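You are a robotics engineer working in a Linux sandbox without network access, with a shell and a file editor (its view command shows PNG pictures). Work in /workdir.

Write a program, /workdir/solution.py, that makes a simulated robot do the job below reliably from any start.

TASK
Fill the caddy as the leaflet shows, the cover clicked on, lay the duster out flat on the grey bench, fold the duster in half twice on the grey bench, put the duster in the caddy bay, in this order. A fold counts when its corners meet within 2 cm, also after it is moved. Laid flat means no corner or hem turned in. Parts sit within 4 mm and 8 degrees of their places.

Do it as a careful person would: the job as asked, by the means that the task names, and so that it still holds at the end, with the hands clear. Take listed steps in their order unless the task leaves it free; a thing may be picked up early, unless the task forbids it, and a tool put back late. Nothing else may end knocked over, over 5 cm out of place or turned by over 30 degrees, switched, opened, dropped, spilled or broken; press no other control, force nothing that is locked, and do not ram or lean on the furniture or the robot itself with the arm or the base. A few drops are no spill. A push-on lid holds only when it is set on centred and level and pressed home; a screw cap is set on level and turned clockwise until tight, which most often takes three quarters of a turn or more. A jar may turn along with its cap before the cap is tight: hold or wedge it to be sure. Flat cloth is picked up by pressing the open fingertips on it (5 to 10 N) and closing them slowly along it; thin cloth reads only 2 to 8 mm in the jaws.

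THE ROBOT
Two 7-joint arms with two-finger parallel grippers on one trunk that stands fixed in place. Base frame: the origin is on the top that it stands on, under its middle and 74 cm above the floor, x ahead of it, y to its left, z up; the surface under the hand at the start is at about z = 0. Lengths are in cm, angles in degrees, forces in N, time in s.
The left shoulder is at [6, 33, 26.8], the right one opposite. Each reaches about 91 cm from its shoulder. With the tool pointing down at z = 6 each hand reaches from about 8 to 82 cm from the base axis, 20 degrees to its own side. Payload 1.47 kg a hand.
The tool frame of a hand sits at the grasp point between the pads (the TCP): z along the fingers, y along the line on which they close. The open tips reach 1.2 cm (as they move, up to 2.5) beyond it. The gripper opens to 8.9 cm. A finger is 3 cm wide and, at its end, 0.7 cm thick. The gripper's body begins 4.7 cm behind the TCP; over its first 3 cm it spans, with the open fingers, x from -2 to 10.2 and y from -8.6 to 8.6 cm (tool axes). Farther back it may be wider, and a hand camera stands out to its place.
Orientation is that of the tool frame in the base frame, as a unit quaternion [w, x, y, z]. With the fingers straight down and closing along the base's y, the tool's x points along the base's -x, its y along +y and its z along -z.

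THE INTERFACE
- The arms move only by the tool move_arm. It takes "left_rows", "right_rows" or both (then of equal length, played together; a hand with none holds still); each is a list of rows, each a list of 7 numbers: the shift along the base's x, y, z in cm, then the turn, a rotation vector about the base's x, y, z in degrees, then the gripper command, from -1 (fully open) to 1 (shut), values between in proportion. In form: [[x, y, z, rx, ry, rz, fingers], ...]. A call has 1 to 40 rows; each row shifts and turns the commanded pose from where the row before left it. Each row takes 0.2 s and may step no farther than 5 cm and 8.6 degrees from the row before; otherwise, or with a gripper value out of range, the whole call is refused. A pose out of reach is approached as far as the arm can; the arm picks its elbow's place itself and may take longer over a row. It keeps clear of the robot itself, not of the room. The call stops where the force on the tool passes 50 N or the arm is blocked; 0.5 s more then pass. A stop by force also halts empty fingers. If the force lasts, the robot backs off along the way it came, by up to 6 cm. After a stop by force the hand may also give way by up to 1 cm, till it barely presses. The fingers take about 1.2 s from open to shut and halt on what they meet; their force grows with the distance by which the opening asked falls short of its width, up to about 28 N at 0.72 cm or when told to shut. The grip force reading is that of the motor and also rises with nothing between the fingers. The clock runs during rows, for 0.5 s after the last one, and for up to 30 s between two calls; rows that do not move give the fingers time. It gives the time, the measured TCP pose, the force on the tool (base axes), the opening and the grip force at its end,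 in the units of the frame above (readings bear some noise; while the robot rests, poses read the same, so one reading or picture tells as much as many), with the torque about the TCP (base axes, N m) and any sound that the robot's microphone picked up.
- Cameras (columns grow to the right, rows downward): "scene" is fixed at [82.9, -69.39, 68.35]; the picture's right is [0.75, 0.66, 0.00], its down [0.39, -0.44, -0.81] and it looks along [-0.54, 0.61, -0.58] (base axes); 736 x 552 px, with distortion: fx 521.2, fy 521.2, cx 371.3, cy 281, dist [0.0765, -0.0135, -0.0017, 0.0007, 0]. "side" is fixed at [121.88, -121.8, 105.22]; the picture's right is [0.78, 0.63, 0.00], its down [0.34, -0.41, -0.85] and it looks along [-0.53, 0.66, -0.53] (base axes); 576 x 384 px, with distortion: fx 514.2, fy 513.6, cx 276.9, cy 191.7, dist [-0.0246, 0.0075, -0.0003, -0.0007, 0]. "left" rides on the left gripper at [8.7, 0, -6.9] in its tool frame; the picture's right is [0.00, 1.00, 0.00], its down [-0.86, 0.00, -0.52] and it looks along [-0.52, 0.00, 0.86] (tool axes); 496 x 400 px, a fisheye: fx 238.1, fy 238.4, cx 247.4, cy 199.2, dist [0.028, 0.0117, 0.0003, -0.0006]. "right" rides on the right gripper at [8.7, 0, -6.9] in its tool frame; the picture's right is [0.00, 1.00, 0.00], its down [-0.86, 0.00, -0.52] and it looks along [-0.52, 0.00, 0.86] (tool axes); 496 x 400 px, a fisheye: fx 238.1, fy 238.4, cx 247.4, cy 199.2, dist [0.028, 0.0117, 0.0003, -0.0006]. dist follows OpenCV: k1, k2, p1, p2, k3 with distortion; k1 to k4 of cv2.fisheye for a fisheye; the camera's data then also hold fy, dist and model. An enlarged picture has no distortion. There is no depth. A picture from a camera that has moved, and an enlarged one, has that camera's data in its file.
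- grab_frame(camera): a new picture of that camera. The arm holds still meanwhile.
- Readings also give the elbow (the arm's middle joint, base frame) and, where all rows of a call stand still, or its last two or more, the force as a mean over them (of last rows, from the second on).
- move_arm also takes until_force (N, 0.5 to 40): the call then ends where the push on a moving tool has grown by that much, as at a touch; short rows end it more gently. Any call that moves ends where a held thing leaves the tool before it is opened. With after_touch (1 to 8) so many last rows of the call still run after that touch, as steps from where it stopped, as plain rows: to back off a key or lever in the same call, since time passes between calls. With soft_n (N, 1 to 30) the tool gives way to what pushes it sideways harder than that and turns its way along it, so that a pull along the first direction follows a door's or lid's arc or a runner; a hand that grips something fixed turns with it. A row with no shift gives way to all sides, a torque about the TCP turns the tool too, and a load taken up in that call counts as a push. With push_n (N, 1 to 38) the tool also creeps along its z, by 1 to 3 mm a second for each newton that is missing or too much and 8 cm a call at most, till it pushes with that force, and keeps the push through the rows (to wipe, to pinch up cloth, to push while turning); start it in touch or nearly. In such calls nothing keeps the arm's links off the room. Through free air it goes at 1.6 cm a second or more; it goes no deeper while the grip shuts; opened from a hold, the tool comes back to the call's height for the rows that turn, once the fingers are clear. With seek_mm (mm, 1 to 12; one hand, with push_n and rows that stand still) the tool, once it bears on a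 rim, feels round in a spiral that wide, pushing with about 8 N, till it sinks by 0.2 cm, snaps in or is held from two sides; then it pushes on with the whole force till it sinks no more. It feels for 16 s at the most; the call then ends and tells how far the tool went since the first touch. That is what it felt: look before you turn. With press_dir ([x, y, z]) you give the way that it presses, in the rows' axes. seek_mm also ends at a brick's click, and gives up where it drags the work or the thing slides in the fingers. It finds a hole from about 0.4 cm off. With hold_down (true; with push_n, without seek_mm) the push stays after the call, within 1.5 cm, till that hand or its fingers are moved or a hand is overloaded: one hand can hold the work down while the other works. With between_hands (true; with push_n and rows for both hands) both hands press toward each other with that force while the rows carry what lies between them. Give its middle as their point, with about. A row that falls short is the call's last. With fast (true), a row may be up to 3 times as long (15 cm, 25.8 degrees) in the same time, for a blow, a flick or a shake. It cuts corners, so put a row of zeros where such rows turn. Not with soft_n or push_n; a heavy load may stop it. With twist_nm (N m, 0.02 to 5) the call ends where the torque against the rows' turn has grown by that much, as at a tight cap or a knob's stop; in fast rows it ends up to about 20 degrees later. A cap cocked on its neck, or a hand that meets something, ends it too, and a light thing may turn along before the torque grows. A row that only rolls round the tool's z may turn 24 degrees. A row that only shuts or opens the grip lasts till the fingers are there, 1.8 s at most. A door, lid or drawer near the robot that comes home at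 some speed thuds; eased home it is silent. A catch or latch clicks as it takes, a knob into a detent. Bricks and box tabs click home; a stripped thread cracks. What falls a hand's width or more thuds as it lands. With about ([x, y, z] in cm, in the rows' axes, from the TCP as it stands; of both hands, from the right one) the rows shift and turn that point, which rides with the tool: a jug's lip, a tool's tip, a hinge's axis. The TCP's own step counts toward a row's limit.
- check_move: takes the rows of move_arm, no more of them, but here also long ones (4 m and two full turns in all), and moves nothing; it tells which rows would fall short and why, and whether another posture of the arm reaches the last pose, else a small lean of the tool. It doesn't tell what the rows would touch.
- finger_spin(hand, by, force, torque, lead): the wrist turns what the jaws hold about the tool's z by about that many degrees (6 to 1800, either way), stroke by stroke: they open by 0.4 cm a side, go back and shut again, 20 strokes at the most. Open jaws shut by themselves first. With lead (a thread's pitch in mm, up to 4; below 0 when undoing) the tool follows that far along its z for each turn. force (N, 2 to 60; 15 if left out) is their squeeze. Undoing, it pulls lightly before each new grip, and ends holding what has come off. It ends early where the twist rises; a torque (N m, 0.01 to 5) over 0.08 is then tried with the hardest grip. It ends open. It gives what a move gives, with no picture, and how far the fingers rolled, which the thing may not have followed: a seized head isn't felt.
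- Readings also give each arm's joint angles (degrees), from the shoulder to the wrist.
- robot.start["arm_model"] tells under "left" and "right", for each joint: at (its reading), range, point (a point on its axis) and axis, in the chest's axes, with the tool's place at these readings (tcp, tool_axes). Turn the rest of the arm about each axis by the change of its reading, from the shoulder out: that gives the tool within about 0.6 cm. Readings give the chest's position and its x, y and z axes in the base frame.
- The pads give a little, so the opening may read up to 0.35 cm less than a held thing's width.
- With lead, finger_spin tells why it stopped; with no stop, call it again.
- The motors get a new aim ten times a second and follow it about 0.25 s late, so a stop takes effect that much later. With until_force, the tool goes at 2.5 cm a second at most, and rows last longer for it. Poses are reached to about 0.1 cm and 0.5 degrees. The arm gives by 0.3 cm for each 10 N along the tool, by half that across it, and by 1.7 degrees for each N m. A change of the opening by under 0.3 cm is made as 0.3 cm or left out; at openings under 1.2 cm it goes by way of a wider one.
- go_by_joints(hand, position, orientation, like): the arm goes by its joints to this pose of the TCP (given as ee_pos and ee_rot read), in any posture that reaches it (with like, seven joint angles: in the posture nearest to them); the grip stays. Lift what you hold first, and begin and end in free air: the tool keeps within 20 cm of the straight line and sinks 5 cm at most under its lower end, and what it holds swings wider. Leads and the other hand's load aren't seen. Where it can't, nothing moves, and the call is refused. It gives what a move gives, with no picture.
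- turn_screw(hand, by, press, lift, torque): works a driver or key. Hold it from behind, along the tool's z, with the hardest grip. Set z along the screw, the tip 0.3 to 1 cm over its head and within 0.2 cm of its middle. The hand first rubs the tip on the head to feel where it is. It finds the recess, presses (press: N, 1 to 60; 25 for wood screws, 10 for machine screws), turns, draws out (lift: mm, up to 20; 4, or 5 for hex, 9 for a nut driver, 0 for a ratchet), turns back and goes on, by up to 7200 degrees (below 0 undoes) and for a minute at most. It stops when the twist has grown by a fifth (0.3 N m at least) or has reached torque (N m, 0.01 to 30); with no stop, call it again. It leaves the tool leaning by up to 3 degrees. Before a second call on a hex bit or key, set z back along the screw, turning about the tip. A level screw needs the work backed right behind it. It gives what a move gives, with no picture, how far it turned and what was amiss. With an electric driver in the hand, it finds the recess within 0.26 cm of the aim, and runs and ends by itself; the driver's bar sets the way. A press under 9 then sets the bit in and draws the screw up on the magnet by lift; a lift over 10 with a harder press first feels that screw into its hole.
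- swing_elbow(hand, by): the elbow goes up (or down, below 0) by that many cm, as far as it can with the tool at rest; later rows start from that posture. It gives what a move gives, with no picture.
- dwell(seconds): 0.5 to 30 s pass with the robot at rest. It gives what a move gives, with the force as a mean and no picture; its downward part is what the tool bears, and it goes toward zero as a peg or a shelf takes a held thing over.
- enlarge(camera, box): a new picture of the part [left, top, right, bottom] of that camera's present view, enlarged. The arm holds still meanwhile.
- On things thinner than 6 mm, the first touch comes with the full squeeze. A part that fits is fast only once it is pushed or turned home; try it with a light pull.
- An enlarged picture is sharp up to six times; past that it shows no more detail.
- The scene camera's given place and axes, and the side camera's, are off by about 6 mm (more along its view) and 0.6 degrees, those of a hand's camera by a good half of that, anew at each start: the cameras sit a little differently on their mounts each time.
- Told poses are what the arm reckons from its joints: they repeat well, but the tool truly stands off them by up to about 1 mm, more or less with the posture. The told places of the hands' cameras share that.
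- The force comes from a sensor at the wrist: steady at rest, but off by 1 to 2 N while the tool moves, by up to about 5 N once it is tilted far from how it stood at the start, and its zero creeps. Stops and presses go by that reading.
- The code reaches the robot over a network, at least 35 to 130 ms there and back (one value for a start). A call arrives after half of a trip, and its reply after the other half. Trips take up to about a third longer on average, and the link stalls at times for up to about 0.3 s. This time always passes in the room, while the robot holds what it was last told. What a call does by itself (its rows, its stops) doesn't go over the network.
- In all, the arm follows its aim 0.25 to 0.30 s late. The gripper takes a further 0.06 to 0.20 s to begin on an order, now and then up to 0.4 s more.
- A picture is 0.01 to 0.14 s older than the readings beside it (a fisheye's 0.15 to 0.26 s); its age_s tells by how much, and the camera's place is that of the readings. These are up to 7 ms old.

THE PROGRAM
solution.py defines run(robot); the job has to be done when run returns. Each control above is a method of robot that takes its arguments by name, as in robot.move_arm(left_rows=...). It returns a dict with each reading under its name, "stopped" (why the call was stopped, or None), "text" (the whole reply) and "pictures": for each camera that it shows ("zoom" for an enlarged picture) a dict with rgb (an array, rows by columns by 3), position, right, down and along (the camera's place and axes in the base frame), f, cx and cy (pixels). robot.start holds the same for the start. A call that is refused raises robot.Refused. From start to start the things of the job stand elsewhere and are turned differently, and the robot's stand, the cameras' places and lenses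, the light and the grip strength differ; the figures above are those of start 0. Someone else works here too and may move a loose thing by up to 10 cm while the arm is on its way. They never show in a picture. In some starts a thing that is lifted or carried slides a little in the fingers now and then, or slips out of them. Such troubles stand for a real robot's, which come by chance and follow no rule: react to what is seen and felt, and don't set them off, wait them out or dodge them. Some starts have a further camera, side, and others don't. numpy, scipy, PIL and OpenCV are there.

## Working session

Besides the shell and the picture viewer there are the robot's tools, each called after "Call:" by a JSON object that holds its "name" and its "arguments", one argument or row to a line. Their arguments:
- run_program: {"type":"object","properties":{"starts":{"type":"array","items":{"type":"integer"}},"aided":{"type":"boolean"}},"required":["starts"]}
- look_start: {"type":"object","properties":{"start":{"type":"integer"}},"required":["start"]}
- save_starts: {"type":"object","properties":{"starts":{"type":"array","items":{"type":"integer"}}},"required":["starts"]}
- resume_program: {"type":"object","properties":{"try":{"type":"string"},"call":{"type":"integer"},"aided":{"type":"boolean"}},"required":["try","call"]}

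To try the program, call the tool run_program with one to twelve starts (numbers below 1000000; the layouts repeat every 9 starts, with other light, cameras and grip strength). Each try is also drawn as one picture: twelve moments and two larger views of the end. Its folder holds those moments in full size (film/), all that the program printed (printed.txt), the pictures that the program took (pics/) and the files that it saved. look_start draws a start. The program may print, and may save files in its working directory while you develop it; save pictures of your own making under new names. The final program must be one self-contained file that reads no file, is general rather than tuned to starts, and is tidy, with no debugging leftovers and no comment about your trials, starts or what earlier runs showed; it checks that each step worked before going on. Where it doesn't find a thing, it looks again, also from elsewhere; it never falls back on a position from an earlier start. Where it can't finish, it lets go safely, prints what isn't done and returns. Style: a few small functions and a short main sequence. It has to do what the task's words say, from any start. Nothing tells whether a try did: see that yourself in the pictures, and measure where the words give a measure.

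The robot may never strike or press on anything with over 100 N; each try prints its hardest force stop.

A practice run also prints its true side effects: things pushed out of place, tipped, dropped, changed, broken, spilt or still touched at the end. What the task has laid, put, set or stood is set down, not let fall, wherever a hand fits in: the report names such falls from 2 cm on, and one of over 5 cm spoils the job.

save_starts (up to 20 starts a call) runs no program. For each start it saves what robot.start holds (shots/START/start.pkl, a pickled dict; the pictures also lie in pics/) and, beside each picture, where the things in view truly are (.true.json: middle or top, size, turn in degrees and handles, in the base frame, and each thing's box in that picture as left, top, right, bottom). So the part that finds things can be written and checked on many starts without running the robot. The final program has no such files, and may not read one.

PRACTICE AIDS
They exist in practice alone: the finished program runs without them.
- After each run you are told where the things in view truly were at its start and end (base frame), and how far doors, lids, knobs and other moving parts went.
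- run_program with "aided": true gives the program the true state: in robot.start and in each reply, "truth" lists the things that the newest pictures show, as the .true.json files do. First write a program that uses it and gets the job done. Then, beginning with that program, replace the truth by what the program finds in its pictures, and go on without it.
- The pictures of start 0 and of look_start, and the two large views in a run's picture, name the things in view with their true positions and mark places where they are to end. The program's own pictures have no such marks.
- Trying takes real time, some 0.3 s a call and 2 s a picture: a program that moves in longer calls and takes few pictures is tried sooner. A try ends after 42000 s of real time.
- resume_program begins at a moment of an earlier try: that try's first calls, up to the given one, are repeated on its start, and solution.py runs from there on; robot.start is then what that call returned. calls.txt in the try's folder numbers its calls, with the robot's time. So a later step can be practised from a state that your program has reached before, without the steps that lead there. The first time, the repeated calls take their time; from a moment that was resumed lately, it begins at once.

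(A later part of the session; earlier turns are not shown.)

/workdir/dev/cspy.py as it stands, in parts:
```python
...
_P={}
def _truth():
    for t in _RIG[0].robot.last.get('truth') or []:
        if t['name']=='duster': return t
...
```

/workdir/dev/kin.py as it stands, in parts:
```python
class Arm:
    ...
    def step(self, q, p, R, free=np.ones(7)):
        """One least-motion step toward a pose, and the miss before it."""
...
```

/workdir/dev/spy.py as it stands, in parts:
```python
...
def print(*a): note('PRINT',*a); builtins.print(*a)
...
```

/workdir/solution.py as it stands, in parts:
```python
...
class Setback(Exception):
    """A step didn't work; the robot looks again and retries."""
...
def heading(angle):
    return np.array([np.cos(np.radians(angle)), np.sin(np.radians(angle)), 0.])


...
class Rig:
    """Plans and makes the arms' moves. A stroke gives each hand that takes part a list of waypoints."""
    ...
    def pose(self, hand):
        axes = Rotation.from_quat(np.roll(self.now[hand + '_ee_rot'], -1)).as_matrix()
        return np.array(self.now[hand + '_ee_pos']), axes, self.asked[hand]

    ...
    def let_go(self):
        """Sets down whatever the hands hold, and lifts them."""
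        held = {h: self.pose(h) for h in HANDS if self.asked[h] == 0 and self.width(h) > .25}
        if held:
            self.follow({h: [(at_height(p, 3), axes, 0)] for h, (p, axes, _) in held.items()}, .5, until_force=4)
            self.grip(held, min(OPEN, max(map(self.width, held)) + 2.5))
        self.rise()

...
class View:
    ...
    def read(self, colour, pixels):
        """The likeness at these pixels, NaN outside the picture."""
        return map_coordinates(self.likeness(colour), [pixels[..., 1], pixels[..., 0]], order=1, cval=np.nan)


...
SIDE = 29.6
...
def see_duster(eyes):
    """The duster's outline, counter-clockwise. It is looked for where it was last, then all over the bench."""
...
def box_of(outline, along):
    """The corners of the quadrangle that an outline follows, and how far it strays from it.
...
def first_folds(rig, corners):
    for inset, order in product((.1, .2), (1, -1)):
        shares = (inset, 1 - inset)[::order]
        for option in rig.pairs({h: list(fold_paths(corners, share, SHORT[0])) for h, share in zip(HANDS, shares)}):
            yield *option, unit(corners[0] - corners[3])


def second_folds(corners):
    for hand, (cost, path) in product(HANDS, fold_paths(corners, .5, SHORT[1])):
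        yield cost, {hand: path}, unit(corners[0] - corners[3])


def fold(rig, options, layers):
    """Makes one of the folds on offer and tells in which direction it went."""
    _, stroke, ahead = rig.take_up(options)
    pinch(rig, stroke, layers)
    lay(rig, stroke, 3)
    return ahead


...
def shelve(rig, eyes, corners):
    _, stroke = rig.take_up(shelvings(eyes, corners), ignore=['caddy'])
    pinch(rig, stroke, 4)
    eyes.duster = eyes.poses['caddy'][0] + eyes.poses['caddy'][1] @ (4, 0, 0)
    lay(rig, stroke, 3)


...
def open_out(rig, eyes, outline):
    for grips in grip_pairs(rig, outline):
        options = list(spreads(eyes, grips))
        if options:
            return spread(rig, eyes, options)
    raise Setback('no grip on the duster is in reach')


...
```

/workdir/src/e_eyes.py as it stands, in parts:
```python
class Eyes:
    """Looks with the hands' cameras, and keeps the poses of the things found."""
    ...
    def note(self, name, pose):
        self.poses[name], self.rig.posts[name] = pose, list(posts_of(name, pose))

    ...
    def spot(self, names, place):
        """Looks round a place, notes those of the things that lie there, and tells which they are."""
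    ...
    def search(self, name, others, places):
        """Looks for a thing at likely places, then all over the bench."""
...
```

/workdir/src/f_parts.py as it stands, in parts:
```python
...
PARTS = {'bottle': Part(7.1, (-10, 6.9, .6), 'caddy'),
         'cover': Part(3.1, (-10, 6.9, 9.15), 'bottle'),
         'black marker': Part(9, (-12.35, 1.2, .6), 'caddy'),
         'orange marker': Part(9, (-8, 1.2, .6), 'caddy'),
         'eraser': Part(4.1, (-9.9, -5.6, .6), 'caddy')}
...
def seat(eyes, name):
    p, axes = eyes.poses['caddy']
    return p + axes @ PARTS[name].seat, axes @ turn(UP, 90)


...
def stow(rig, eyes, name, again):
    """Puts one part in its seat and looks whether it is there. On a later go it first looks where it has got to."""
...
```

```bash
cd /workdir && cat src/c_sight.py src/d_things.py src/e_eyes.py src/f_parts.py
```

```text
# ---------------------------------------------------------------- pictures

# Hue, its spread and the least strength of each colour, after balancing on the grey bench.
COLOURS = {'red': (0, 11, .33), 'orange': (20, 8.5, .35), 'wood': (33, 7, .18), 'yellow': (46, 9, .3),
           'green': (148, 26, .04), 'teal': (179, 13, .23), 'blue': (203, 12, .27)}


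class View:
    """A hand camera's picture. The fix is that camera's shift and turn on its mount."""

    def __init__(self, picture, hand, fix):
        self.picture, self.hand, self.fix = picture, hand, fix
        self.origin = np.array(picture['position'])
        self.axes = np.array([picture['right'], picture['down'], picture['along']])
        rgb = cv2.GaussianBlur(picture['rgb'].astype(np.float32), (0, 0), .8) + 4
        grey = rgb[(rgb.min(2) > .7 * rgb.max(2)) & (rgb.max(2) > 40)]
        if len(grey):
            rgb /= np.median(grey / grey.mean(1, keepdims=True), axis=0)
        self.rgb, self.maps = rgb, {}

    def local(self, points):
        return ((points - self.origin) @ self.axes.T - self.fix[:3]) @ turn(self.fix[3:], 1)

    def project(self, points):
        ray, picture = self.local(points), self.picture
        scale = 1 / np.maximum(ray[..., 2], 1e-3)
        if picture.get('model') == 'fisheye':
            aside = np.hypot(ray[..., 0], ray[..., 1]) + 1e-9
            angle = np.arctan2(aside, ray[..., 2])
            scale = angle * np.polyval([*picture['dist'][::-1], 1], angle ** 2) / aside
        focus = picture['f'], picture.get('fy', picture['f'])
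        return ray[..., :2] * scale[..., None] * focus + (picture['cx'], picture['cy'])

    def likeness(self, colour):
        """A picture that is higher by about 1 where it has this colour."""
        if colour not in self.maps:
            red, green, blue = np.moveaxis(self.rgb, 2, 0)
            if colour == 'white':
                self.maps[colour] = 3.5 * np.log(self.rgb.min(2)) - np.clip(11 * np.log(green / red), 0, 1)
            elif colour == 'dark':
                self.maps[colour] = np.clip(1.6 * np.log(np.median(green) / self.rgb.max(2)) - .8, 0, 1)
            elif colour == 'felt':
                self.maps[colour] = -2.2 * np.log(self.rgb.max(2)) - 2 * self.likeness('red')
            else:
                hue, spread, strength = COLOURS[colour]
                tint = (red - (green + blue) / 2 + .866j * (green - blue)) / self.rgb.max(2) / np.exp(1j * np.radians(hue))
                self.maps[colour] = (np.clip(tint.real / strength - .5, 0, 1)
                                     * np.clip(2.5 - 2 * np.abs(np.angle(tint, deg=True)) / spread, 0, 1))
        return self.maps[colour]

    def read(self, colour, pixels):
        """The likeness at these pixels, NaN outside the picture."""
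        return map_coordinates(self.likeness(colour), [pixels[..., 1], pixels[..., 0]], order=1, cval=np.nan)


class Piece:
    """A convex solid of one colour, in the frame of the thing that it belongs to."""

    def __init__(self, colour, points):
        self.colour, self.points, self.hull = colour, np.array(points), ConvexHull(points)
        self.middle = self.points.mean(0)

    def outline(self, eye):
        """Evenly spaced points on the outline that the eye sees, and its outward normals."""
        front = self.hull.equations @ [*eye, 1] > 0
        facet, corner = np.nonzero(front[:, None] & ~front[self.hull.neighbors])
        start, end = (self.points[self.hull.simplices[facet, corner - k]] for k in (1, 2))
        normals = np.cross(end - start, start - eye)
        lengths = np.linalg.norm(normals, axis=1) / np.linalg.norm(start - eye, axis=1)
        normals = unit(normals * np.sign((normals * (start - self.middle)).sum(1, keepdims=True)))
        marks = np.r_[0, np.cumsum(lengths)]
        count = int(12 * np.sqrt(marks[-1]))
        share, edge = np.modf(np.interp((np.arange(count) + .5) * marks[-1] / count, marks, np.arange(len(marks))))
        edge = edge.astype(int)
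        return start[edge] + share[:, None] * (end - start)[edge], normals[edge]

    def met(self, eye, points):
        """How far along the ray to each point it enters this piece (1 at the point, inf if never)."""
        near, far = self.hull.equations @ [*eye, 1], np.c_[points, np.ones(len(points))] @ self.hull.equations.T
        share = near / (near - far + 1e-12)
        enter, leave = np.where(near > far, share, -np.inf).max(1), np.where(near > far, np.inf, share).min(1)
        return np.where(enter < leave, enter, np.inf)


def barrel(colour, *rings, x=0, y=0):
    return Piece(colour, [radius * heading(a) + (x, y, z) for radius, z in rings for a in range(0, 360, 15)])


def block(colour, length, width, low, high, x=0, y=0):
    return Piece(colour, list(product((x - length / 2, x + length / 2), (y - width / 2, y + width / 2), (low, high))))


def edges(view, pieces, pose, span):
    """Looks across a thing's outline, span cm each way, for the edges in the picture.

    Gives the outline's points and normals, the edges' offsets from them, and how clear the edges are.
    """
    p, axes = pose
    eye, found = (view.origin - p) @ axes, []
    step = max(.025, .6 * np.linalg.norm(eye) / view.picture['f'], span / 25)
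    count = int(np.ceil(span / step))
    offsets = step * np.arange(-count - 3, count + 4)
    for piece in pieces:
        points, normals = piece.outline(eye)
        seen = np.ones(len(points), bool)
        for other in pieces:
            if other is not piece:
                seen &= other.met(eye, points + .15 * normals) > (9 if other.colour == piece.colour else .985)
        points, normals = p + points[seen] @ axes.T, normals[seen] @ axes.T
        line = view.read(piece.colour, view.project(points[:, None] + offsets[:, None] * normals[:, None]))
        drop = sum(weight * (line[:, 3 - k:-3 - k] - line[:, 3 + k:][:, :2 * count + 1])
                   for k, weight in ((1, .25), (2, .45), (3, .3)))
        best = np.argmax(np.nan_to_num(drop) * (1 - .4 * (offsets[3:-3] / offsets[-4]) ** 2), 1)
        found.append(np.c_[points, normals, offsets[3:-3][best], np.clip(drop[np.arange(len(best)), best], 0, 1)])
    found = np.concatenate(found)
    found = found[np.isfinite(found[:, 7])]
    return found[:, :3], found[:, 3:6], found[:, 6], found[:, 7]


def fit(views, pieces, pose, loose, spans, fixes=()):
    """Moves a pose, and the cameras' fixes if given, till the outlines lie on the pictures' edges.

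    loose tells how freely it may shift along and turn about x, y and z. Gives the pose and a score up to 1.
    """
    p, axes = pose
    slack = np.r_[loose, [.3, .3, .3, .35, .35, .35] * len(fixes)]
    moved = np.r_[np.zeros(6), np.ravel(fixes)]
    for span in spans:
        rows, gaps, weights = [], [], []
        centre = p + axes @ pieces[0].middle
        for view in views:
            points, normals, offsets, clear = edges(view, pieces, (p, axes), span)
            levers = np.radians(np.cross(points - centre, normals))
            camera = -np.c_[normals @ view.axes.T, np.radians(np.cross(points - view.origin, normals)) @ view.axes.T]
            rows.append(np.hstack([normals, levers] + [camera * (fix is view.fix) for fix in fixes]))
            gaps.append(offsets)
            weights.append(clear ** 2)
        rows, gaps, weights = map(np.concatenate, (rows, gaps, weights))
        change, noise = np.zeros(len(slack)), .05 + span / 4
        for _ in range(5):
            trust = weights / (noise ** 2 + (gaps - rows @ change) ** 2) / 5
            change = np.linalg.solve((rows.T * trust) @ rows + np.diag(slack ** -2.), (rows.T * trust) @ gaps - moved / slack ** 2)
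        moved += change
        axes = turn(change[3:6], 1) @ axes
        p = centre + change[:3] - axes @ pieces[0].middle
        for k, fix in enumerate(fixes, 1):
            fix[:] = moved[6 * k:6 * k + 6]
    clear = np.concatenate([edges(view, pieces, (p, axes), spans[-1] / 2)[3] for view in views])
    return (p, axes), clear.sum() / max(len(clear), 20)


def spots(views, piece, around, radius, heights):
    """The places where two views agree on a patch of a piece's colour and size, each with its long direction."""
    size = np.median(np.ptp(piece.points, axis=0)) / 2
    step = np.clip(size / 2.5, .3, 1.5)
    across = np.arange(-radius, radius, step)
    grid = np.stack(np.meshgrid(around[0] + across, around[1] + across, heights, indexing='ij'), -1)
    cuts = np.array([view.read(piece.colour, view.project(grid)) for view in views])
    seen = np.isfinite(cuts)
    cuts = np.where(seen, cuts, np.median(cuts[seen]) if seen.any() else 0)
    inner, outer = (gaussian_filter(cuts, (0, k * size / step, k * size / step, 0)) for k in (.5, 1.3))
    votes, shared = np.sort((inner - outer) * seen, 0)[-2], np.sort(cuts, 0)[-2]
    while votes.max() > .08:
        best = np.unravel_index(votes.argmax(), votes.shape)
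        away = grid - grid[best]
        distance = np.linalg.norm(away, axis=3)
        patch = away[(distance < np.ptp(piece.points, axis=0).max() * .8) & (shared > shared[best] - .5)]
        yield grid[best], bearing(np.linalg.eigh(np.cov(patch[:, :2].T, bias=True))[1][:, 1])
        votes[distance < 2.5 * size] = 0

# ---------------------------------------------------------------- things

def marker(colour):
    """The cap, and as much of the barrel as shows above a socket."""
    return [barrel(colour, (.68, 7.4), (.68, 11.1), (.5, 11.25)), barrel('white', (.66, 3.4), (.66, 7.4))]


# Each thing stands on its frame's origin, and is looked for by its first piece.
SHAPES = {
    'caddy': [block('teal', 28.05, 20.05, 0, .6), block('teal', 20.1, 20.1, 0, 2.55, x=4.05),
              barrel('teal', (2.42, .6), (2.42, 3.9), x=-10, y=6.85),
              barrel('orange', (1.1, .6), (1.1, 4.05), x=-8, y=1.2)],
    'board': [block('wood', 8.4, 2.9, .9, 3.75, x=4.3, y=5), block('green', 20, 20, .2, .9)],
    'bottle': [barrel('blue', (1.87, 0), (1.87, 8.25), (1.3, 8.55)), barrel('white', (1.1, 8.55), (1.1, 9.8), (.67, 11.4))],
    'cover': [barrel('white', (1.45, 3.3), (1.45, 3.35))],
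    'black marker': marker('dark'),
    'orange marker': marker('orange'),
    'eraser': [block('red', 6.9, 3.55, .7, 3.15), block('felt', 6.9, 3.5, 0, .7)],
}
# The ways in which a thing can lie besides upright, as turns about its x and y.
TUMBLES = {'bottle': [(0, 90)], 'black marker': [(0, 90)], 'orange marker': [(0, 90)],
           'eraser': [(90, 0), (180, 0), (0, 90)]}
# The score from which a fit counts.
SURE = {'caddy': .55, 'board': .45, 'bottle': .5, 'cover': .82, 'black marker': .53, 'orange marker': .53, 'eraser': .47}
FLAT = (3, 3, .01, .01, .01, 20)
LEVEL = (2, 2, 2, .01, .01, 20)
FREE = (2, 2, 2, 20, 20, 20)


def find(views, name, around, radius):
    """The pose of a thing that best fits the views, and its score."""
    pieces, best = SHAPES[name], (None, 0)
    spans = np.geomspace(max(np.ptp(piece.points) for piece in pieces) / 4 + .3, .2, 7)
    fixed = name in ('caddy', 'board')
    heights = pieces[0].middle[2:] if fixed else np.arange(.7, 13)
    for place, long_way in islice(spots(views, pieces[0], around, radius, heights), 12 if pieces[0].colour == 'dark' else 5):
        for tumble, yaw, loose in product([(0, 0)] + TUMBLES.get(name, []), (long_way, long_way + 180),
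                                          [FLAT] if fixed else [LEVEL, FREE]):
            axes = turn(UP, yaw) @ turn((*tumble, 0), 1)
            pose, score = fit(views, pieces, (place - axes @ pieces[0].middle, axes), loose, spans)
            if min((pose[0] + piece.points @ pose[1].T)[:, 2].min() for piece in pieces) < -.7:
                continue
            if score - .04 * (loose is FREE) > best[1]:
                best = pose, score - .04 * (loose is FREE)
    return best


def posts_of(name, pose):
    """Posts that cover a thing."""
    for piece in SHAPES[name]:
        points = pose[0] + piece.points @ pose[1].T
        ways = np.linalg.eigh(np.cov(points[:, :2].T))[1]
        radius, length = np.ptp(points[:, :2] @ ways, axis=0) / 2
        if points[:, 2].max() > 1:
            for along in np.linspace(radius - length, length - radius, round(2 * length / radius - 1)):
                yield *points.mean(0)[:2] + along * ways[:, 1], radius, points[:, 2].max()


class Eyes:
    """Looks with the hands' cameras, and keeps the poses of the things found."""

    def __init__(self, rig):
        self.rig, self.poses, self.looks, self.duster = rig, {}, 0, np.array([30., 0, 0])
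        self.fix = {h: np.zeros(6) for h in HANDS}
        self.first = {h: (rig.pose(h), self.shoot(h)) for h in HANDS}

    def shoot(self, hand, target=None, span=None):
        """The hand camera's whole view, or an enlarged one of span cm round a target."""
        if span is None:
            return View(self.rig.robot.grab_frame(camera=hand)['pictures'][hand], hand, self.fix[hand])
        (then, first), now = self.first[hand], self.rig.pose(hand)
        point, size = then[0] + then[1] @ now[1].T @ (target - now[0]), np.array(first.rgb.shape[1::-1])
        half = min(first.picture['f'] * np.arctan(span / 2 / np.linalg.norm(point - first.origin)), size[1] / 2 - 10)
        middle = np.clip(first.project(point), half, size - 1 - half)
        box = np.r_[middle - half, middle + half].astype(int).tolist()
        return View(self.rig.robot.enlarge(camera=hand, box=box)['pictures']['zoom'], hand, self.fix[hand])

    def look(self, target, span=None, count=2, hands=HANDS, distance=38):
        """Views of a place from different sides, and from others at each call."""
        views, taken, self.looks = [], [], self.looks + 1
        for _ in range(count):
            options = []
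            for hand, yaw, tilt in product(hands, range(0, 360, 30), (-10, 10, 30)):
                axes = down(yaw, tilt)
                p = target - axes @ ((8.7, 0, -6.9) + distance * np.array([-.33, 0, .945]))
                cost = (sum(3 * max(0, heading(yaw) @ heading(other) + .5) for other in taken) + (tilt + 10) / 30
                        + heading(yaw) @ heading(137 * self.looks) / 3)
                if p[0] > 12 and abs(p[1]) < 55:
                    options.append((cost, {hand: [(p, axes, OPEN)]}, hand, yaw))
            _, _, hand, yaw = self.rig.take_up(options)
            taken.append(yaw)
            views.append(self.shoot(hand, target, span))
        return views

    def note(self, name, pose):
        self.poses[name], self.rig.posts[name] = pose, list(posts_of(name, pose))

    def survey(self):
        """Finds the caddy and the board, and from the caddy's outline how the cameras sit on the hands."""
        views = [view for hand, y in zip(HANDS, (20, -20))
                 for view in self.look(np.array([33, y, 0]), hands=[hand], distance=50)]
        for name in ('caddy', 'board'):
            pose, score = find(views, name, (35, 0), 65)
            if score < SURE[name] / 2:
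                raise Setback(f'the {name} is not in sight')
            self.note(name, pose)
        pose = self.poses['caddy']
        views = [view for hand in HANDS for view in self.look(pose[0], 42, 3, [hand])]
        pose, score = fit(views, SHAPES['caddy'], pose, FLAT, [1.5, 1, .6, .3, .2, .15], list(self.fix.values()))
        if score < SURE['caddy']:
            raise Setback('the caddy is not clear to see')
        self.note('caddy', pose)
        return 'board' in self.spot(['board'], self.poses['board'][0])

    def spot(self, names, place):
        """Looks round a place, notes those of the things that lie there, and tells which they are."""
        views = self.look(at_height(place, 3), 36)
        fits = {name: find(views, name, place, 17) for name in names}
        found = [name for name in names if fits[name][1] > SURE[name]]
        for name in found:
            self.note(name, fits[name][0])
        return found

    def search(self, name, others, places):
        """Looks for a thing at likely places, then all over the bench."""
        grid = sorted(product((18, 38, 58), range(-40, 41, 20)), key=lambda p: np.hypot(*(p - places[0][:2])))
        for place in places * 2 + grid:
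            try:
                if name in self.spot([name, *others], place):
                    return
            except (Setback, self.rig.robot.Refused):
                continue
        raise Setback(f'the {name} is not to be found')

    def review_caddy(self):
        """Looks at the caddy's seats and notes where it now stands. Gives the views."""
        pose = self.poses['caddy']
        views = self.look(pose[0] + pose[1] @ (-8, 0, 4), 38)
        pose, score = fit(views, SHAPES['caddy'], pose, FLAT, [3, 2, 1, .6, .3, .2, .15])
        if score > SURE['caddy']:
            self.note('caddy', pose)
        else:
            self.search('caddy', [], [pose[0]])
        return views

    def confirm(self, hand, name):
        """Checks from where the hand is that a thing has stayed in its place."""
        pieces, (p, axes) = SHAPES[name], self.poses[name]
        view = self.shoot(hand, p + axes @ pieces[0].middle, 12 + np.ptp(pieces[0].points))
        pose, score = fit([view], pieces, (p, axes), FLAT, [1, .6, .3, .2])
        if score < .3 or np.linalg.norm(pose[0] - p) > .65:
            raise Setback(f'the {name} has moved')


# ---------------------------------------------------------------- filling the caddy

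# In the leaflet's order: the grip's height on the part, the part's seat in the caddy, and what it goes onto.
Part = namedtuple('Part', 'grip seat onto')
PARTS = {'bottle': Part(7.1, (-10, 6.9, .6), 'caddy'),
         'cover': Part(3.1, (-10, 6.9, 9.15), 'bottle'),
         'black marker': Part(9, (-12.35, 1.2, .6), 'caddy'),
         'orange marker': Part(9, (-8, 1.2, .6), 'caddy'),
         'eraser': Part(4.1, (-9.9, -5.6, .6), 'caddy')}
STILL = [0] * 7


def seat(eyes, name):
    p, axes = eyes.poses['caddy']
    return p + axes @ PARTS[name].seat, axes @ turn(UP, 90)


def passes(rig, name, feet):
    """Whether a part whose foot takes this way clears all that stands about."""
    way = np.concatenate([np.linspace(*leg, 40) for leg in zip(feet, feet[1:])])
    posts = np.array([post for other, posts in rig.posts.items() if other != name for post in posts])
    aside = np.linalg.norm(way[:, None, :2] - posts[:, :2], axis=2) - posts[:, 2]
    reach = np.ptp(SHAPES[name][0].points[:, :2]) / 2 + .8
    return not ((aside < reach) & (way[:, 2:] < posts[:, 3] + .5)).any()


def transfers(rig, name, pose, goal):
    """The strokes that could take a part, standing or lying, to its seat."""
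    upright, boxy = pose[1][2, 2] > .9, name == 'eraser'
    grip = PARTS[name].grip * UP if upright else SHAPES[name][0].middle
    start, end = pose[0] + pose[1] @ grip, goal[0] + grip
    lifted = at_height(start, pose[0][2] + 4 + grip[2])
    for yaw, tilt, level in product(range(0, 360, 90 if boxy else 15),
                                    (-35, -20, 0, 20, 35) if upright else (-45, -32, 0, 32, 45), (9, 15)):
        first, height = pose[1] @ down(yaw, tilt), max(level + grip[2], lifted[2])
        if first[2, 2] > -.5 or abs(first[2, 1]) > .35:
            continue
        back = first[:, 2] / first[2, 2]
        high, over = lifted + (height - lifted[2]) * back, at_height(end, height)
        if not passes(rig, name, [lifted - grip, high - grip, over - grip]):
            continue
        width = round(np.ptp(SHAPES[name][0].points @ down(yaw)[:, 1]), 1)
        opening = min(width + 1.7, OPEN)
        pick = [(start + rise * back, first, opening) for rise in (max(HOVER - start[2], 9), 5.5, 0)]
        for hand, spin in product(HANDS, range(0, 360, 180 if boxy else 30)):
            last = goal[1] @ turn(UP, spin) @ down(yaw, tilt)
            swing = np.arccos(np.clip((np.trace(last @ first.T) - 1) / 2, -1, 1))
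            path = pick + [(lifted, first, width), (high, first, width), (over, last, width), (end, last, width),
                           (end - 6 * last[:, 2], last, opening)]
            if swing < 3:
                yield abs(tilt) / 25 + swing / 3 + level / 20 + width, {hand: path}, hand


def carry(rig, hand, path, **how):
    """Moves with a part in the shut fingers, and goes on if it has only slid in them."""
    for p, axes, _ in path:
        for _ in range(3):
            stopped = rig.follow({hand: [(p, axes, 0)]}, **how)
            if rig.width(hand) < .8:
                raise Setback('the part slipped out')
            if 'left the tool' not in str(stopped):
                break
        if stopped and 'until_force' not in how:
            raise Setback(stopped)


def insert(rig, hand, waypoint):
    """Lowers a part till it bears, and feels for the hole if that is too high."""
    p, axes, _ = waypoint
    for force in (4, 6):
        carry(rig, hand, [(p - 1.5 * UP, axes, 0)], pace=.4, until_force=force)
        if rig.pose(hand)[0][2] < p[2] + .5:
            return
    rig.play({hand: [STILL] * 3}, push_n=10, seek_mm=5, press_dir=[0, 0, -1])


def transfer(rig, eyes, name):
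    """Takes a part to its seat; if the way there is spoilt, it is put back."""
    options = transfers(rig, name, eyes.poses[name], seat(eyes, name))
    _, stroke, hand = rig.take_up(options, ignore=(name, 'caddy', PARTS[name].onto))
    _, near, grasp, lifted, high, over, placed, clear = stroke[hand]
    eyes.confirm(hand, name)
    rig.move({hand: [near]})
    eyes.confirm(hand, name)
    rig.follow({hand: [grasp]}, pace=.5, until_force=6)
    if np.linalg.norm(rig.pose(hand)[0] - grasp[0]) > 1.6:
        raise Setback(f'the fingers met something above the {name}')
    rig.grip([hand], 0)
    if abs(rig.width(hand) - placed[2]) > .6:
        raise Setback(f'the {name} is not in the fingers')
    try:
        carry(rig, hand, [lifted, high, over])
        eyes.confirm(hand, 'caddy')
    except Setback:
        if rig.width(hand) > .8:
            carry(rig, hand, [high, lifted])
            insert(rig, hand, grasp)
            rig.grip([hand], grasp[2])
        raise
    rig.sounds = ''
    insert(rig, hand, placed)
    rig.grip([hand], clear[2])
    rig.move({hand: [clear]})
    eyes.note(name, seat(eyes, name))


def press_cover(rig, eyes):
    """Presses on the cover with the shut fingertips, ever harder, unless or until it is heard to snap on."""
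    def clicked():
        return rig.sounds.rfind('snap') > rig.sounds.rfind('pop')

    if clicked():
        return
    top = seat(eyes, 'cover')[0] + 3.4 * UP
    options = []
    for hand, yaw, tilt in product(HANDS, range(0, 360, 30), (0, 15)):
        axes = down(yaw, tilt)
        tips = top + 1.5 * np.sign(tilt) * axes[:, 0]
        options.append((tilt / 5, {hand: [by_tips(tips + rise * UP, axes, 0) for rise in (7, 1)]}, hand))
    _, stroke, hand = rig.take_up(options, ignore=('cover', 'bottle'))
    eyes.confirm(hand, 'cover')
    rig.move(stroke)
    for force in (10, 18, 26, 33, 38):
        if not clicked():
            rig.play({hand: [STILL] * 8}, push_n=force, press_dir=[0, 0, -1])
    rig.rise()


def stow(rig, eyes, name, again):
    """Puts one part in its seat and looks whether it is there. On a later go it first looks where it has got to."""
    if again or name not in eyes.poses:
        under_hand = min((rig.pose(hand)[0] for hand in HANDS), key=lambda p: p[2])
        places = [under_hand] * again + [eyes.poses[thing][0] for thing in (name, 'board', 'caddy') if thing in eyes.poses]
        eyes.search(name, list(PARTS)[list(PARTS).index(name) + 1:], places)
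    if again:
        eyes.review_caddy()
    p, axes = eyes.poses[name]
    if np.abs(p - seat(eyes, name)[0]).max() > .65 or axes[2, 2] < .98:
        transfer(rig, eyes, name)
    if name == 'cover':
        press_cover(rig, eyes)
    views = eyes.review_caddy()
    pose, score = fit(views, SHAPES[name], seat(eyes, name), LEVEL, [.6, .4, .25, .15])
    return score > .45 and np.abs(pose[0] - seat(eyes, name)[0]).max() < .65
```

```bash
cd /workdir && cat dev/vload.py dev/pl.py dev/c3.py build.sh; ls runs | tail -30; cat runs/047_start32/log.txt | cut -c1-220 | head -120
```

```text
import pickle,glob,sys,time
sys.path.insert(0,'/workdir')
from mont import mont
for f in sorted(glob.glob('/workdir/src/*.py')): exec(open(f).read())
np.set_printoptions(precision=2,suppress=True,linewidth=200)
def data():
    for f in sorted(glob.glob('/workdir/runs/036*/views.pkl')): yield f.split('/')[-2][-2:],pickle.load(open(f,'rb'))
exec(open('/workdir/dev/vload.py').read())
import json
TR={'bottle':'pump bottle','cover':'pump cover','black marker':'slim black marker','orange marker':'slim orange marker','eraser':'red eraser','caddy':'cleaning caddy','board':'small parts board'}
def setup(s):
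    st=pickle.load(open(f'/workdir/shots/{s}/start.pkl','rb'))
    class R: start=st
    rig=Rig(R); eyes=Eyes.__new__(Eyes); eyes.rig=rig; eyes.poses={}
    T={}
    for f in glob.glob(f'/workdir/shots/{s}/pics/*.true.json'):
        j=json.load(open(f)); j=j if isinstance(j,list) else j.get('things',j)
        T.update({x['name']:x for x in j})
    for k,n in TR.items(): t=T[n]; eyes.note(k,(at_height(t['centre'],t['foot_top_z'][0]),turn(UP,t['yaw'])))
    return rig,eyes,T
if __name__=='__main__':
  for s in (0,2,3):
    rig,eyes,T=setup(s); out=[]
    for n in PARTS:
        t0=time.time(); ig=(n,'caddy',PARTS[n].onto)
        try:
            c,st,h=rig.choose(transfers(rig,n,eyes.poses[n],seat(eyes,n)),ig); A=st[h][2][1]
            out.append(f"{n[:3]} {h[0]} z{st[h][4][0][2]-PARTS[n].grip:.0f} t{np.degrees(np.arccos(-A[2,2])):.0f} r{rig.margins([st],ig)[0]:.1f} {time.time()-t0:.1f}s |")
        except Setback: out.append(n+' NONE')
        eyes.note(n,seat(eyes,n))
    print(s,*out)
__name__='x'
exec(open('/workdir/dev/pl.py').read())
def why(rig,stroke,ignore=()):
    # per-constraint least margin and the waypoint where it binds
    out={}
    def put(k,v,i):
        v=float(np.min(v))
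        if k not in out or v<out[k][0]: out[k]=(v,i)
    q={h:rig.posture(h,p[0]) for h,p in stroke.items()}
    balls={h:rig.arms[h].balls(rig.posture(h,rig.rest[h]),OPEN) for h in HANDS if h not in stroke}
    for k in range(len(next(iter(stroke.values())))):
        legs={h:tuple((w[0][None],w[1][None],w[2]) for w in (p[max(k-1,0)],p[k])) for h,p in stroke.items()}
        count=max(steps_needed(*l,5,20) for l in legs.values())
        for share in np.arange(1,count+1)/count:
            for h,leg in legs.items():
                a=rig.arms[h]; p,A,w=between(*leg,share); q[h],miss=a.reach(q[h],p,A); balls[h]=c,r=a.balls(q[h],w); Q=q[h]
                tcp,_,pts,_=a.forward(Q); o,e=(tcp-a.shoulder)[:,:2],(pts[:,3]-a.shoulder)[:,:2]
                sl=np.minimum(Q-a.range[:,0],a.range[:,1]-Q)[0]
                put(h[0]+'j%d'%(sl.argmin()+1),(sl.min()-5)/4,k); put(h[0]+'str',(Q[:,3]-38)/8,k); put(h[0]+'wr',(abs(Q[:,5])-8)/4,k)
                put(h[0]+'beh',(13.5-np.linalg.norm(e,axis=1)*((o*e).sum(1)<0))/2,k); put(h[0]+'elz',(pts[:,3,2]-30)/2,k)
                put(h[0]+'miss',np.where(miss>.3,-miss,9),k); put(h[0]+'own',gap((c[:,:15],r[:15]),(c[:,-6:],r[-6:])),k)
                for n,g in {**rig.posts,'mast':MAST}.items():
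                    if n not in ignore and g: put(h[0]+n[:4],post_gap(balls[h],g)-.3,k)
                put(h[0]+'low',2*((c[...,2]-r)[:,4:-3].min(1)-1),k)
            put('arms',gap(balls['left'],balls['right']),k)
    return ' '.join('%s %.1f@%d'%(k,*v) for k,v in sorted(out.items(),key=lambda x:x[1])[:3])
def best(rig,opts,ignore=()):
    opts=list(opts); R=np.zeros(len(opts))
    if not opts: return None,'NONE'
    for kind in {str(list(o[1])) for o in opts}:
        I=[i for i,o in enumerate(opts) if str(list(o[1]))==kind]; R[I]=rig.margins([opts[i][1] for i in I],ignore)
    k=np.argmax(np.where(R>0,np.minimum(R,AMPLE)-[o[0] for o in opts]+50,R)); o=opts[k]
    return o,'%s c%.1f r%.1f'%(''.join(h[0] for h in o[1]),o[0],R[k])+(' (%s)'%why(rig,o[1],ignore) if -2.5<R[k]<1 else '')
def filled(s):
    rig,eyes,T=setup(s)
    for m in PARTS: eyes.note(m,seat(eyes,m))
    return rig,eyes,T
def square(c,n,a,b):
    e=np.cross(UP,n); return np.array([c+n*a/2-e*b/2,c+n*a/2+e*b/2,c-n*a/2+e*b/2,c-n*a/2-e*b/2])
#!/bin/sh
cat src/*.py "$@" > solution.py
035_start0
036_start18
036_start19
036_start20
036_start21
036_start22
036_start23
036_start24
036_start25
036_start26
037_start27
037_start29
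037_start30
038_start2
039_start28
039_start31
039_start32
039_start35
039_start38
039_start39
040_start32
040_start44
040_start47
041_start0
042_start0
043_start0
044_start0
045_start0
046_start0
047_start32
[420 #12] SEE open 0.29 top 6.4 [[36.1,7.5,0.3],[35.7,-2.5,0.4],[17.6,-3.1,0.3],[26.1,14.9,0.6]] d [10.  12.4 18.1 19.9 19.9 21.3]
[420 #12] BOX [[34.7,-14.5],[36.0,6.7],[26.0,13.4],[14.3,1.1]] stray 12.0
[420 #12] TIPS -0.4 c1:0.3 -0.4 c0:0.9 -0.9 c3:0.2 -0.3 c2:0.2 -1.1 c2:6.7
[420 #12] GRIPS c2:1.6/c3:1.6 c0:1.3/c2:1.6 c1:1.9/c2:1.6 c3:2.1/c2:1.6
[420 #12] PRINT Setback (folding and stowing the duster): no safe way for the arms
[439 #21] SEE open 0.29 top 6.4 [[36.1,7.5,0.3],[35.7,-2.5,0.4],[17.6,-3.1,0.3],[26.1,14.9,0.6]] d [10.  12.4 18.1 19.9 19.9 21.3]
[439 #21] BOX [[34.4,-14.5],[36.1,6.5],[25.9,13.2],[14.4,1.0]] stray 12.1
[439 #21] TIPS -0.3 c1:0.3 -0.6 c0:1.3 -1.0 c3:0.4 -2.6 c2:5.9 -0.2 c2:0.3 -1.3 c2:6.7
[439 #21] GRIPS c1:1.8/c2:1.6 c0:1.5/c2:1.6 c3:2.2/c2:1.7 c1:1.8/c3:2.2
[439 #21] chose 4.70 ['left', 'right'] room [2.12]
[456 #27]   move_arm {'until_force': 3} l [34.97  0.59  3.25] F[-0.4  0.2  0.8] w4.51 r [18.35 -0.12  3.17] F[-0.3 -0.5  0.4] w4.48 stopped in row 10 (left hand): the force on the tool changed
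[459 #28]   move_arm {'push_n': 10, 'press_dir': [0, 0, -1]} l [35.21  2.31  3.07] F[-0.6 -1.4 10.5] w0.9 r [17.83  1.92  2.77] F[ 0.  -3.7 11.1] w0.7 
[469 #32]   move_arm {'until_force': 2} l [27.88  8.12 33.84] F[  2.5 -11.3  -1. ] w0.83 r [25.97 -6.56 34.65] F[-2.8 10.6 -0.4] w0.64 stopped in row 3 (left hand): the force on the tool changed 
[481 #38]   move_arm {} l [50.34  8.03  7.71] F[ 1.5 -0.1  1.5] w3.2 r [48.4  -6.41  8.46] F[-0.2 -2.5  0. ] w3.2 stopped in row 3 (right hand): the force on the tool passed 
[482 #38] PRINT Setback (folding and stowing the duster): stopped in row 3 (right hand): the force on the tool passed its limit at 56 N (the readings are from after the stop) (hand on the other arm); the commanded pose i
[496 #47] SEE open 0.52 top 3.8 [[46.2,-0.1,0.3],[49.0,14.8,0.2],[49.5,-12.6,0.3],[28.9,-8.9,0.4]] d [12.9 15.2 19.4 20.9 27.4 31.1]
[496 #47] BOX [[53.5,-12.8],[50.6,16.2],[38.2,12.8],[27.8,-11.1]] stray 6.6
[496 #47] TIPS -0.5 c2:3.4 -0.3 c1:2.0 -1.2 c1:3.3 -2.6 c0:9.7 -0.4 c3:0.1
[496 #47] GRIPS c2:3.4/c1:1.4 c2:2.1/c3:1.7 c1:3.4/c3:1.6 c2:3.4/c1:3.4
[496 #47] chose 3.58 ['left', 'right'] room [4.84]
[508 #53]   move_arm {'until_force': 3} l [48.1  13.89  3.07] F[-0.2  0.8  1.9] w4.51 r [ 50.07 -10.74   2.96] F[-0.6 -1.   0.5] w4.51 stopped in row 9 (left hand): the force on the tool changed 
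[511 #54]   move_arm {'push_n': 10, 'press_dir': [0, 0, -1]} l [46.53 13.45  3.04] F[2.3 1.1 9.6] w1.02 r [ 48.51 -10.66   2.92] F[ 0.8 -0.9 10.9] w1.02 
[522 #58]   move_arm {'until_force': 2} l [28.   13.   33.69] F[-0.4 -0.5 -0.5] w0.93 r [ 27.48 -12.75  33.66] F[ 0.6 -0.2 -0.5] w0.99 stopped in row 4 (left hand): the force on the tool changed 
[535 #64] DID spread
[564 #78] SEE open 0.76 top 2.8 [[31.2,13.4,0.3],[45.9,14.6,0.3],[45.3,-14.5,0.3],[28.0,-15.3,0.4]] d [14.7 17.3 28.9 29.1 31.3 34.8]
[564 #78] BOX [[50.2,-14.5],[50.5,14.9],[27.2,13.9],[27.7,-15.3]] stray 2.4
[564 #78] TIPS -0.5 c2:4.7 -0.1 c1:4.4 -0.6 c0:1.6 -0.5 c3:0.2
[564 #78] GRIPS c0:1.5/c3:1.7 c2:4.5/c1:4.2 c1:2.9/c0:0.1 c2:3.2/c3:1.6
[564 #78] chose 1.79 ['left', 'right'] room [3.49]
[576 #85]   move_arm {'until_force': 3} l [32.43 12.49  3.  ] F[-0.2  0.4  2.4] w4.54 r [ 30.75 -13.62   2.86] F[-0.4 -0.7 -0.3] w4.51 
[578 #86]   move_arm {'push_n': 10, 'press_dir': [0, 0, -1]} l [34.41 12.57  2.97] F[-2.3 -0.2  9.4] w1.02 r [ 32.83 -13.49   2.77] F[-3.  -1.1  9.6] w0.45 
[588 #90]   move_arm {'until_force': 2} l [27.99 14.18 33.57] F[-0.3 -1.3 -0.8] w0.99 r [ 27.4  -13.3   33.64] F[ 0.5  0.2 -0.4] w0.38 stopped in row 4 (left hand): the force on the tool changed 
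[603 #96] DID spread
[630 #109] SEE open 0.85 top 2.6 [[44.5,14.3,1.0],[26.7,17.6,0.3],[22.4,-11.9,0.3],[46.1,-15.0,2.6]] d [18.1 23.9 29.3 29.8 34.3 37.9]
[630 #109] BOX [[48.3,-14.9],[49.1,14.2],[26.4,17.6],[22.0,-11.5]] stray 0.4
[630 #109] TIPS -0.2 c3:2.3 -0.2 c0:4.9 -0.6 c1:0.2 -0.3 c2:0.2
[630 #109] GRIPS c1:1.7/c2:1.8 c3:2.6/c0:4.5 c3:1.2/c2:1.7 c0:3.4/c1:1.6
[630 #109] chose 2.17 ['left', 'right'] room [2.95]
[642 #115]   move_arm {'until_force': 3} l [29.1  15.13  2.92] F[-0.6  0.6  1.3] w4.48 r [ 25.38 -10.45   2.9 ] F[-0.5 -0.7 -0.5] w4.51 stopped in row 9 (left hand): the force on the tool changed 
[645 #116]   move_arm {'push_n': 10, 'press_dir': [0, 0, -1]} l [31.08 14.74  2.96] F[-2.3 -0.4  9.1] w0.45 r [ 27.46 -10.45   2.74] F[-1.7 -1.1  8.2] w0.45 
[654 #120]   move_arm {'until_force': 2} l [28.   13.57 33.65] F[-0.7 -0.9 -1.2] w0.38 r [ 27.43 -13.23  33.67] F[ 0.4 -0.4 -0.8] w0.45 stopped in row 4 (left hand): the force on the tool changed 
[668 #126] DID spread
[692 #138] SEE open 0.99 top 0.7 [[22.6,14.7,0.3],[52.3,14.2,0.5],[51.9,-15.1,0.3],[22.2,-15.1,0.3]] d [29.3 29.7 29.7 29.8 41.8 42. ]
[692 #138] BOX [[51.6,-15.1],[51.9,14.2],[22.3,14.8],[22.0,-14.8]] stray 0.4
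[692 #138] chose 0.57 ['left', 'right'] room [3.36]
[708 #145]   move_arm {'until_force': 3} l [24.98  8.78  2.88] F[-0.6  0.1 -1.1] w4.48 r [24.84 -8.97  2.91] F[-0.2 -1.  -0.5] w4.48 
[711 #146]   move_arm {'push_n': 10, 'press_dir': [0, 0, -1]} l [26.99  8.6   2.79] F[-2.7 -0.4  8.5] w0.45 r [26.85 -8.76  2.75] F[-2.8 -1.   9.1] w0.45 
[726 #153] DID fold
[745 #163] SEE open 0.47 top 4.2 [[46.5,14.3,2.0],[51.9,14.3,0.5],[51.6,-15.2,0.3],[47.9,-14.6,4.2]] d [ 3.7  5.4 28.9 29.2 29.5 29.9]
[745 #163] BOX [[51.4,-15.2],[51.6,14.3],[38.0,14.3],[38.0,-15.0]] stray 0.3
[745 #163] TIPS -0.5 c2:0.4 -0.4 c1:0.3 -0.7 c0:8.2 -0.4 c3:9.7
[745 #163] GRIPS c0:7.9/c3:9.3 c2:1.7/c1:1.8
[745 #163] chose 1.86 ['left', 'right'] room [3.19]
[757 #170]   move_arm {'until_force': 3} l [41.11 12.73  3.04] F[-1.5  1.   1.6] w4.48 r [ 40.89 -13.49   3.04] F[-1.  -1.4  1.8] w4.45 stopped in row 9 (right hand): the force on the tool changed
[759 #171]   move_arm {'push_n': 10, 'press_dir': [0, 0, -1]} l [43.12 12.61  3.12] F[-3.7 -0.5  9.8] w0.9 r [ 42.91 -13.34   3.05] F[-2.4  1.1  9.1] w0.9 
[769 #175]   move_arm {'until_force': 2} l [28.02 13.27 33.71] F[-0.8 -0.4 -0.6] w0.7 r [ 27.39 -13.47  33.66] F[ 0.3 -1.1 -0.5] w0.77 stopped in row 3 (left hand): the force on the tool changed 
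[783 #181] DID spread
[783 #181] PRINT Not done: folding and stowing the duster
[783 #181] END real 1250
```

```bash
cd /workdir && cat > src/z_main.py <<'EOF'


# ---------------------------------------------------------------- the job

def persist(rig, what, tries, step, *arguments):
    """Repeats a step till it tells that it is done, letting go after each setback."""
    rig.whim = 0
    for _ in range(tries):
        try:
            if step(*arguments):
                return True
            rig.whim = 0
        except (Setback, rig.robot.Refused) as setback:
            print(f'Setback ({what}): {setback}')
            rig.whim += 1
            rig.let_go()
    print(f'Not done: {what}')
    return False


def fill_caddy(rig, eyes):
    return (persist(rig, 'finding the caddy and the board', 4, eyes.survey)
            and all(persist(rig, f'placing the {name}', 6, stow, rig, eyes, name) for name in PARTS))


def run(robot):
    rig = Rig(robot)
    eyes = Eyes(rig)
    if fill_caddy(rig, eyes):
        persist(rig, 'folding and stowing the duster', STEPS, tend_duster, rig, eyes, [])
STEPS = 30
EOF
python3 - <<'EOF'
import re
p='/workdir/src/f_parts.py'; s=open(p).read()
s=s.replace('''def stow(rig, eyes, name, again):
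    """Puts one part in its seat and looks whether it is there. On a later go it first looks where it has got to."""
''','''def stow(rig, eyes, name):
    """Puts one part in its seat and looks whether it is there. On a later go it first looks where it has got to."""
    again = rig.whim > 0
''')
s=s.replace('''    return score > .45 and np.abs(pose[0] - seat(eyes, name)[0]).max() < .65''','''    if score < .45 or np.abs(pose[0] - seat(eyes, name)[0]).max() > .65:
        raise Setback(f'the {name} is not in its seat')
    return True''')
open(p,'w').write(s)
p='/workdir/src/e_eyes.py'; s=open(p).read()
s=s.replace('''        return 'board' in self.spot(['board'], self.poses['board'][0])''','''        self.search('board', [], [self.poses['board'][0]])
        return True''')
open(p,'w').write(s)
EOF
cat > dev/s1.py <<'EOF'

# ---- study: flap flips over pinch, roll and drop; then folds and shelving
_P['names']=('PINCH','BITE','ROLL','DROP')
_R=np.random.default_rng(); _S=dict(passes=0)
STEPS=16
def tend_duster(rig,eyes,folds):
    global PINCH,BITE,ROLL,DROP
    outline=see_duster(eyes)
    corners,stray=box_of(outline,folds[0] if folds else heading(0))
    t=_truth()
    if len(folds)==3: return True
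    flat=stray<1.5 and np.abs(np.linalg.norm(corners-np.roll(corners,1,0),axis=1)-SIDE).max()<1.5
    PINCH,BITE,ROLL,DROP=3.4,.4,35,3
    if not folds and (not flat or _S['passes']<6):
        if _S['passes']>0:
            PINCH,BITE=[(2.8,.3),(3.4,.4),(3.4,.1),(4.,.2),(2.8,.6)][_R.integers(5)]
            ROLL=int(_R.choice([25,35,35,45])) if not rig.whim else 35
            DROP=int(_R.choice([2,3,4]))
        note('PAR',PINCH,BITE,ROLL,DROP)
        open_out(rig,eyes,outline); _S['passes']+=1
    elif not folds: folds.append(fold(rig,first_folds(rig,corners),1))
    elif len(folds)==1: folds.append(fold(rig,[o for k in (1,3) for o in second_folds(np.roll(corners,k,0))],2))
    else: shelve(rig,eyes,np.roll(corners,2,0)); folds.append(0)
    return False
EOF
./build.sh dev/spy.py dev/cspy.py dev/s1.py && python3 -c "exec(open('solution.py').read())" && rm -f log.txt
```

```text
(no output)
```

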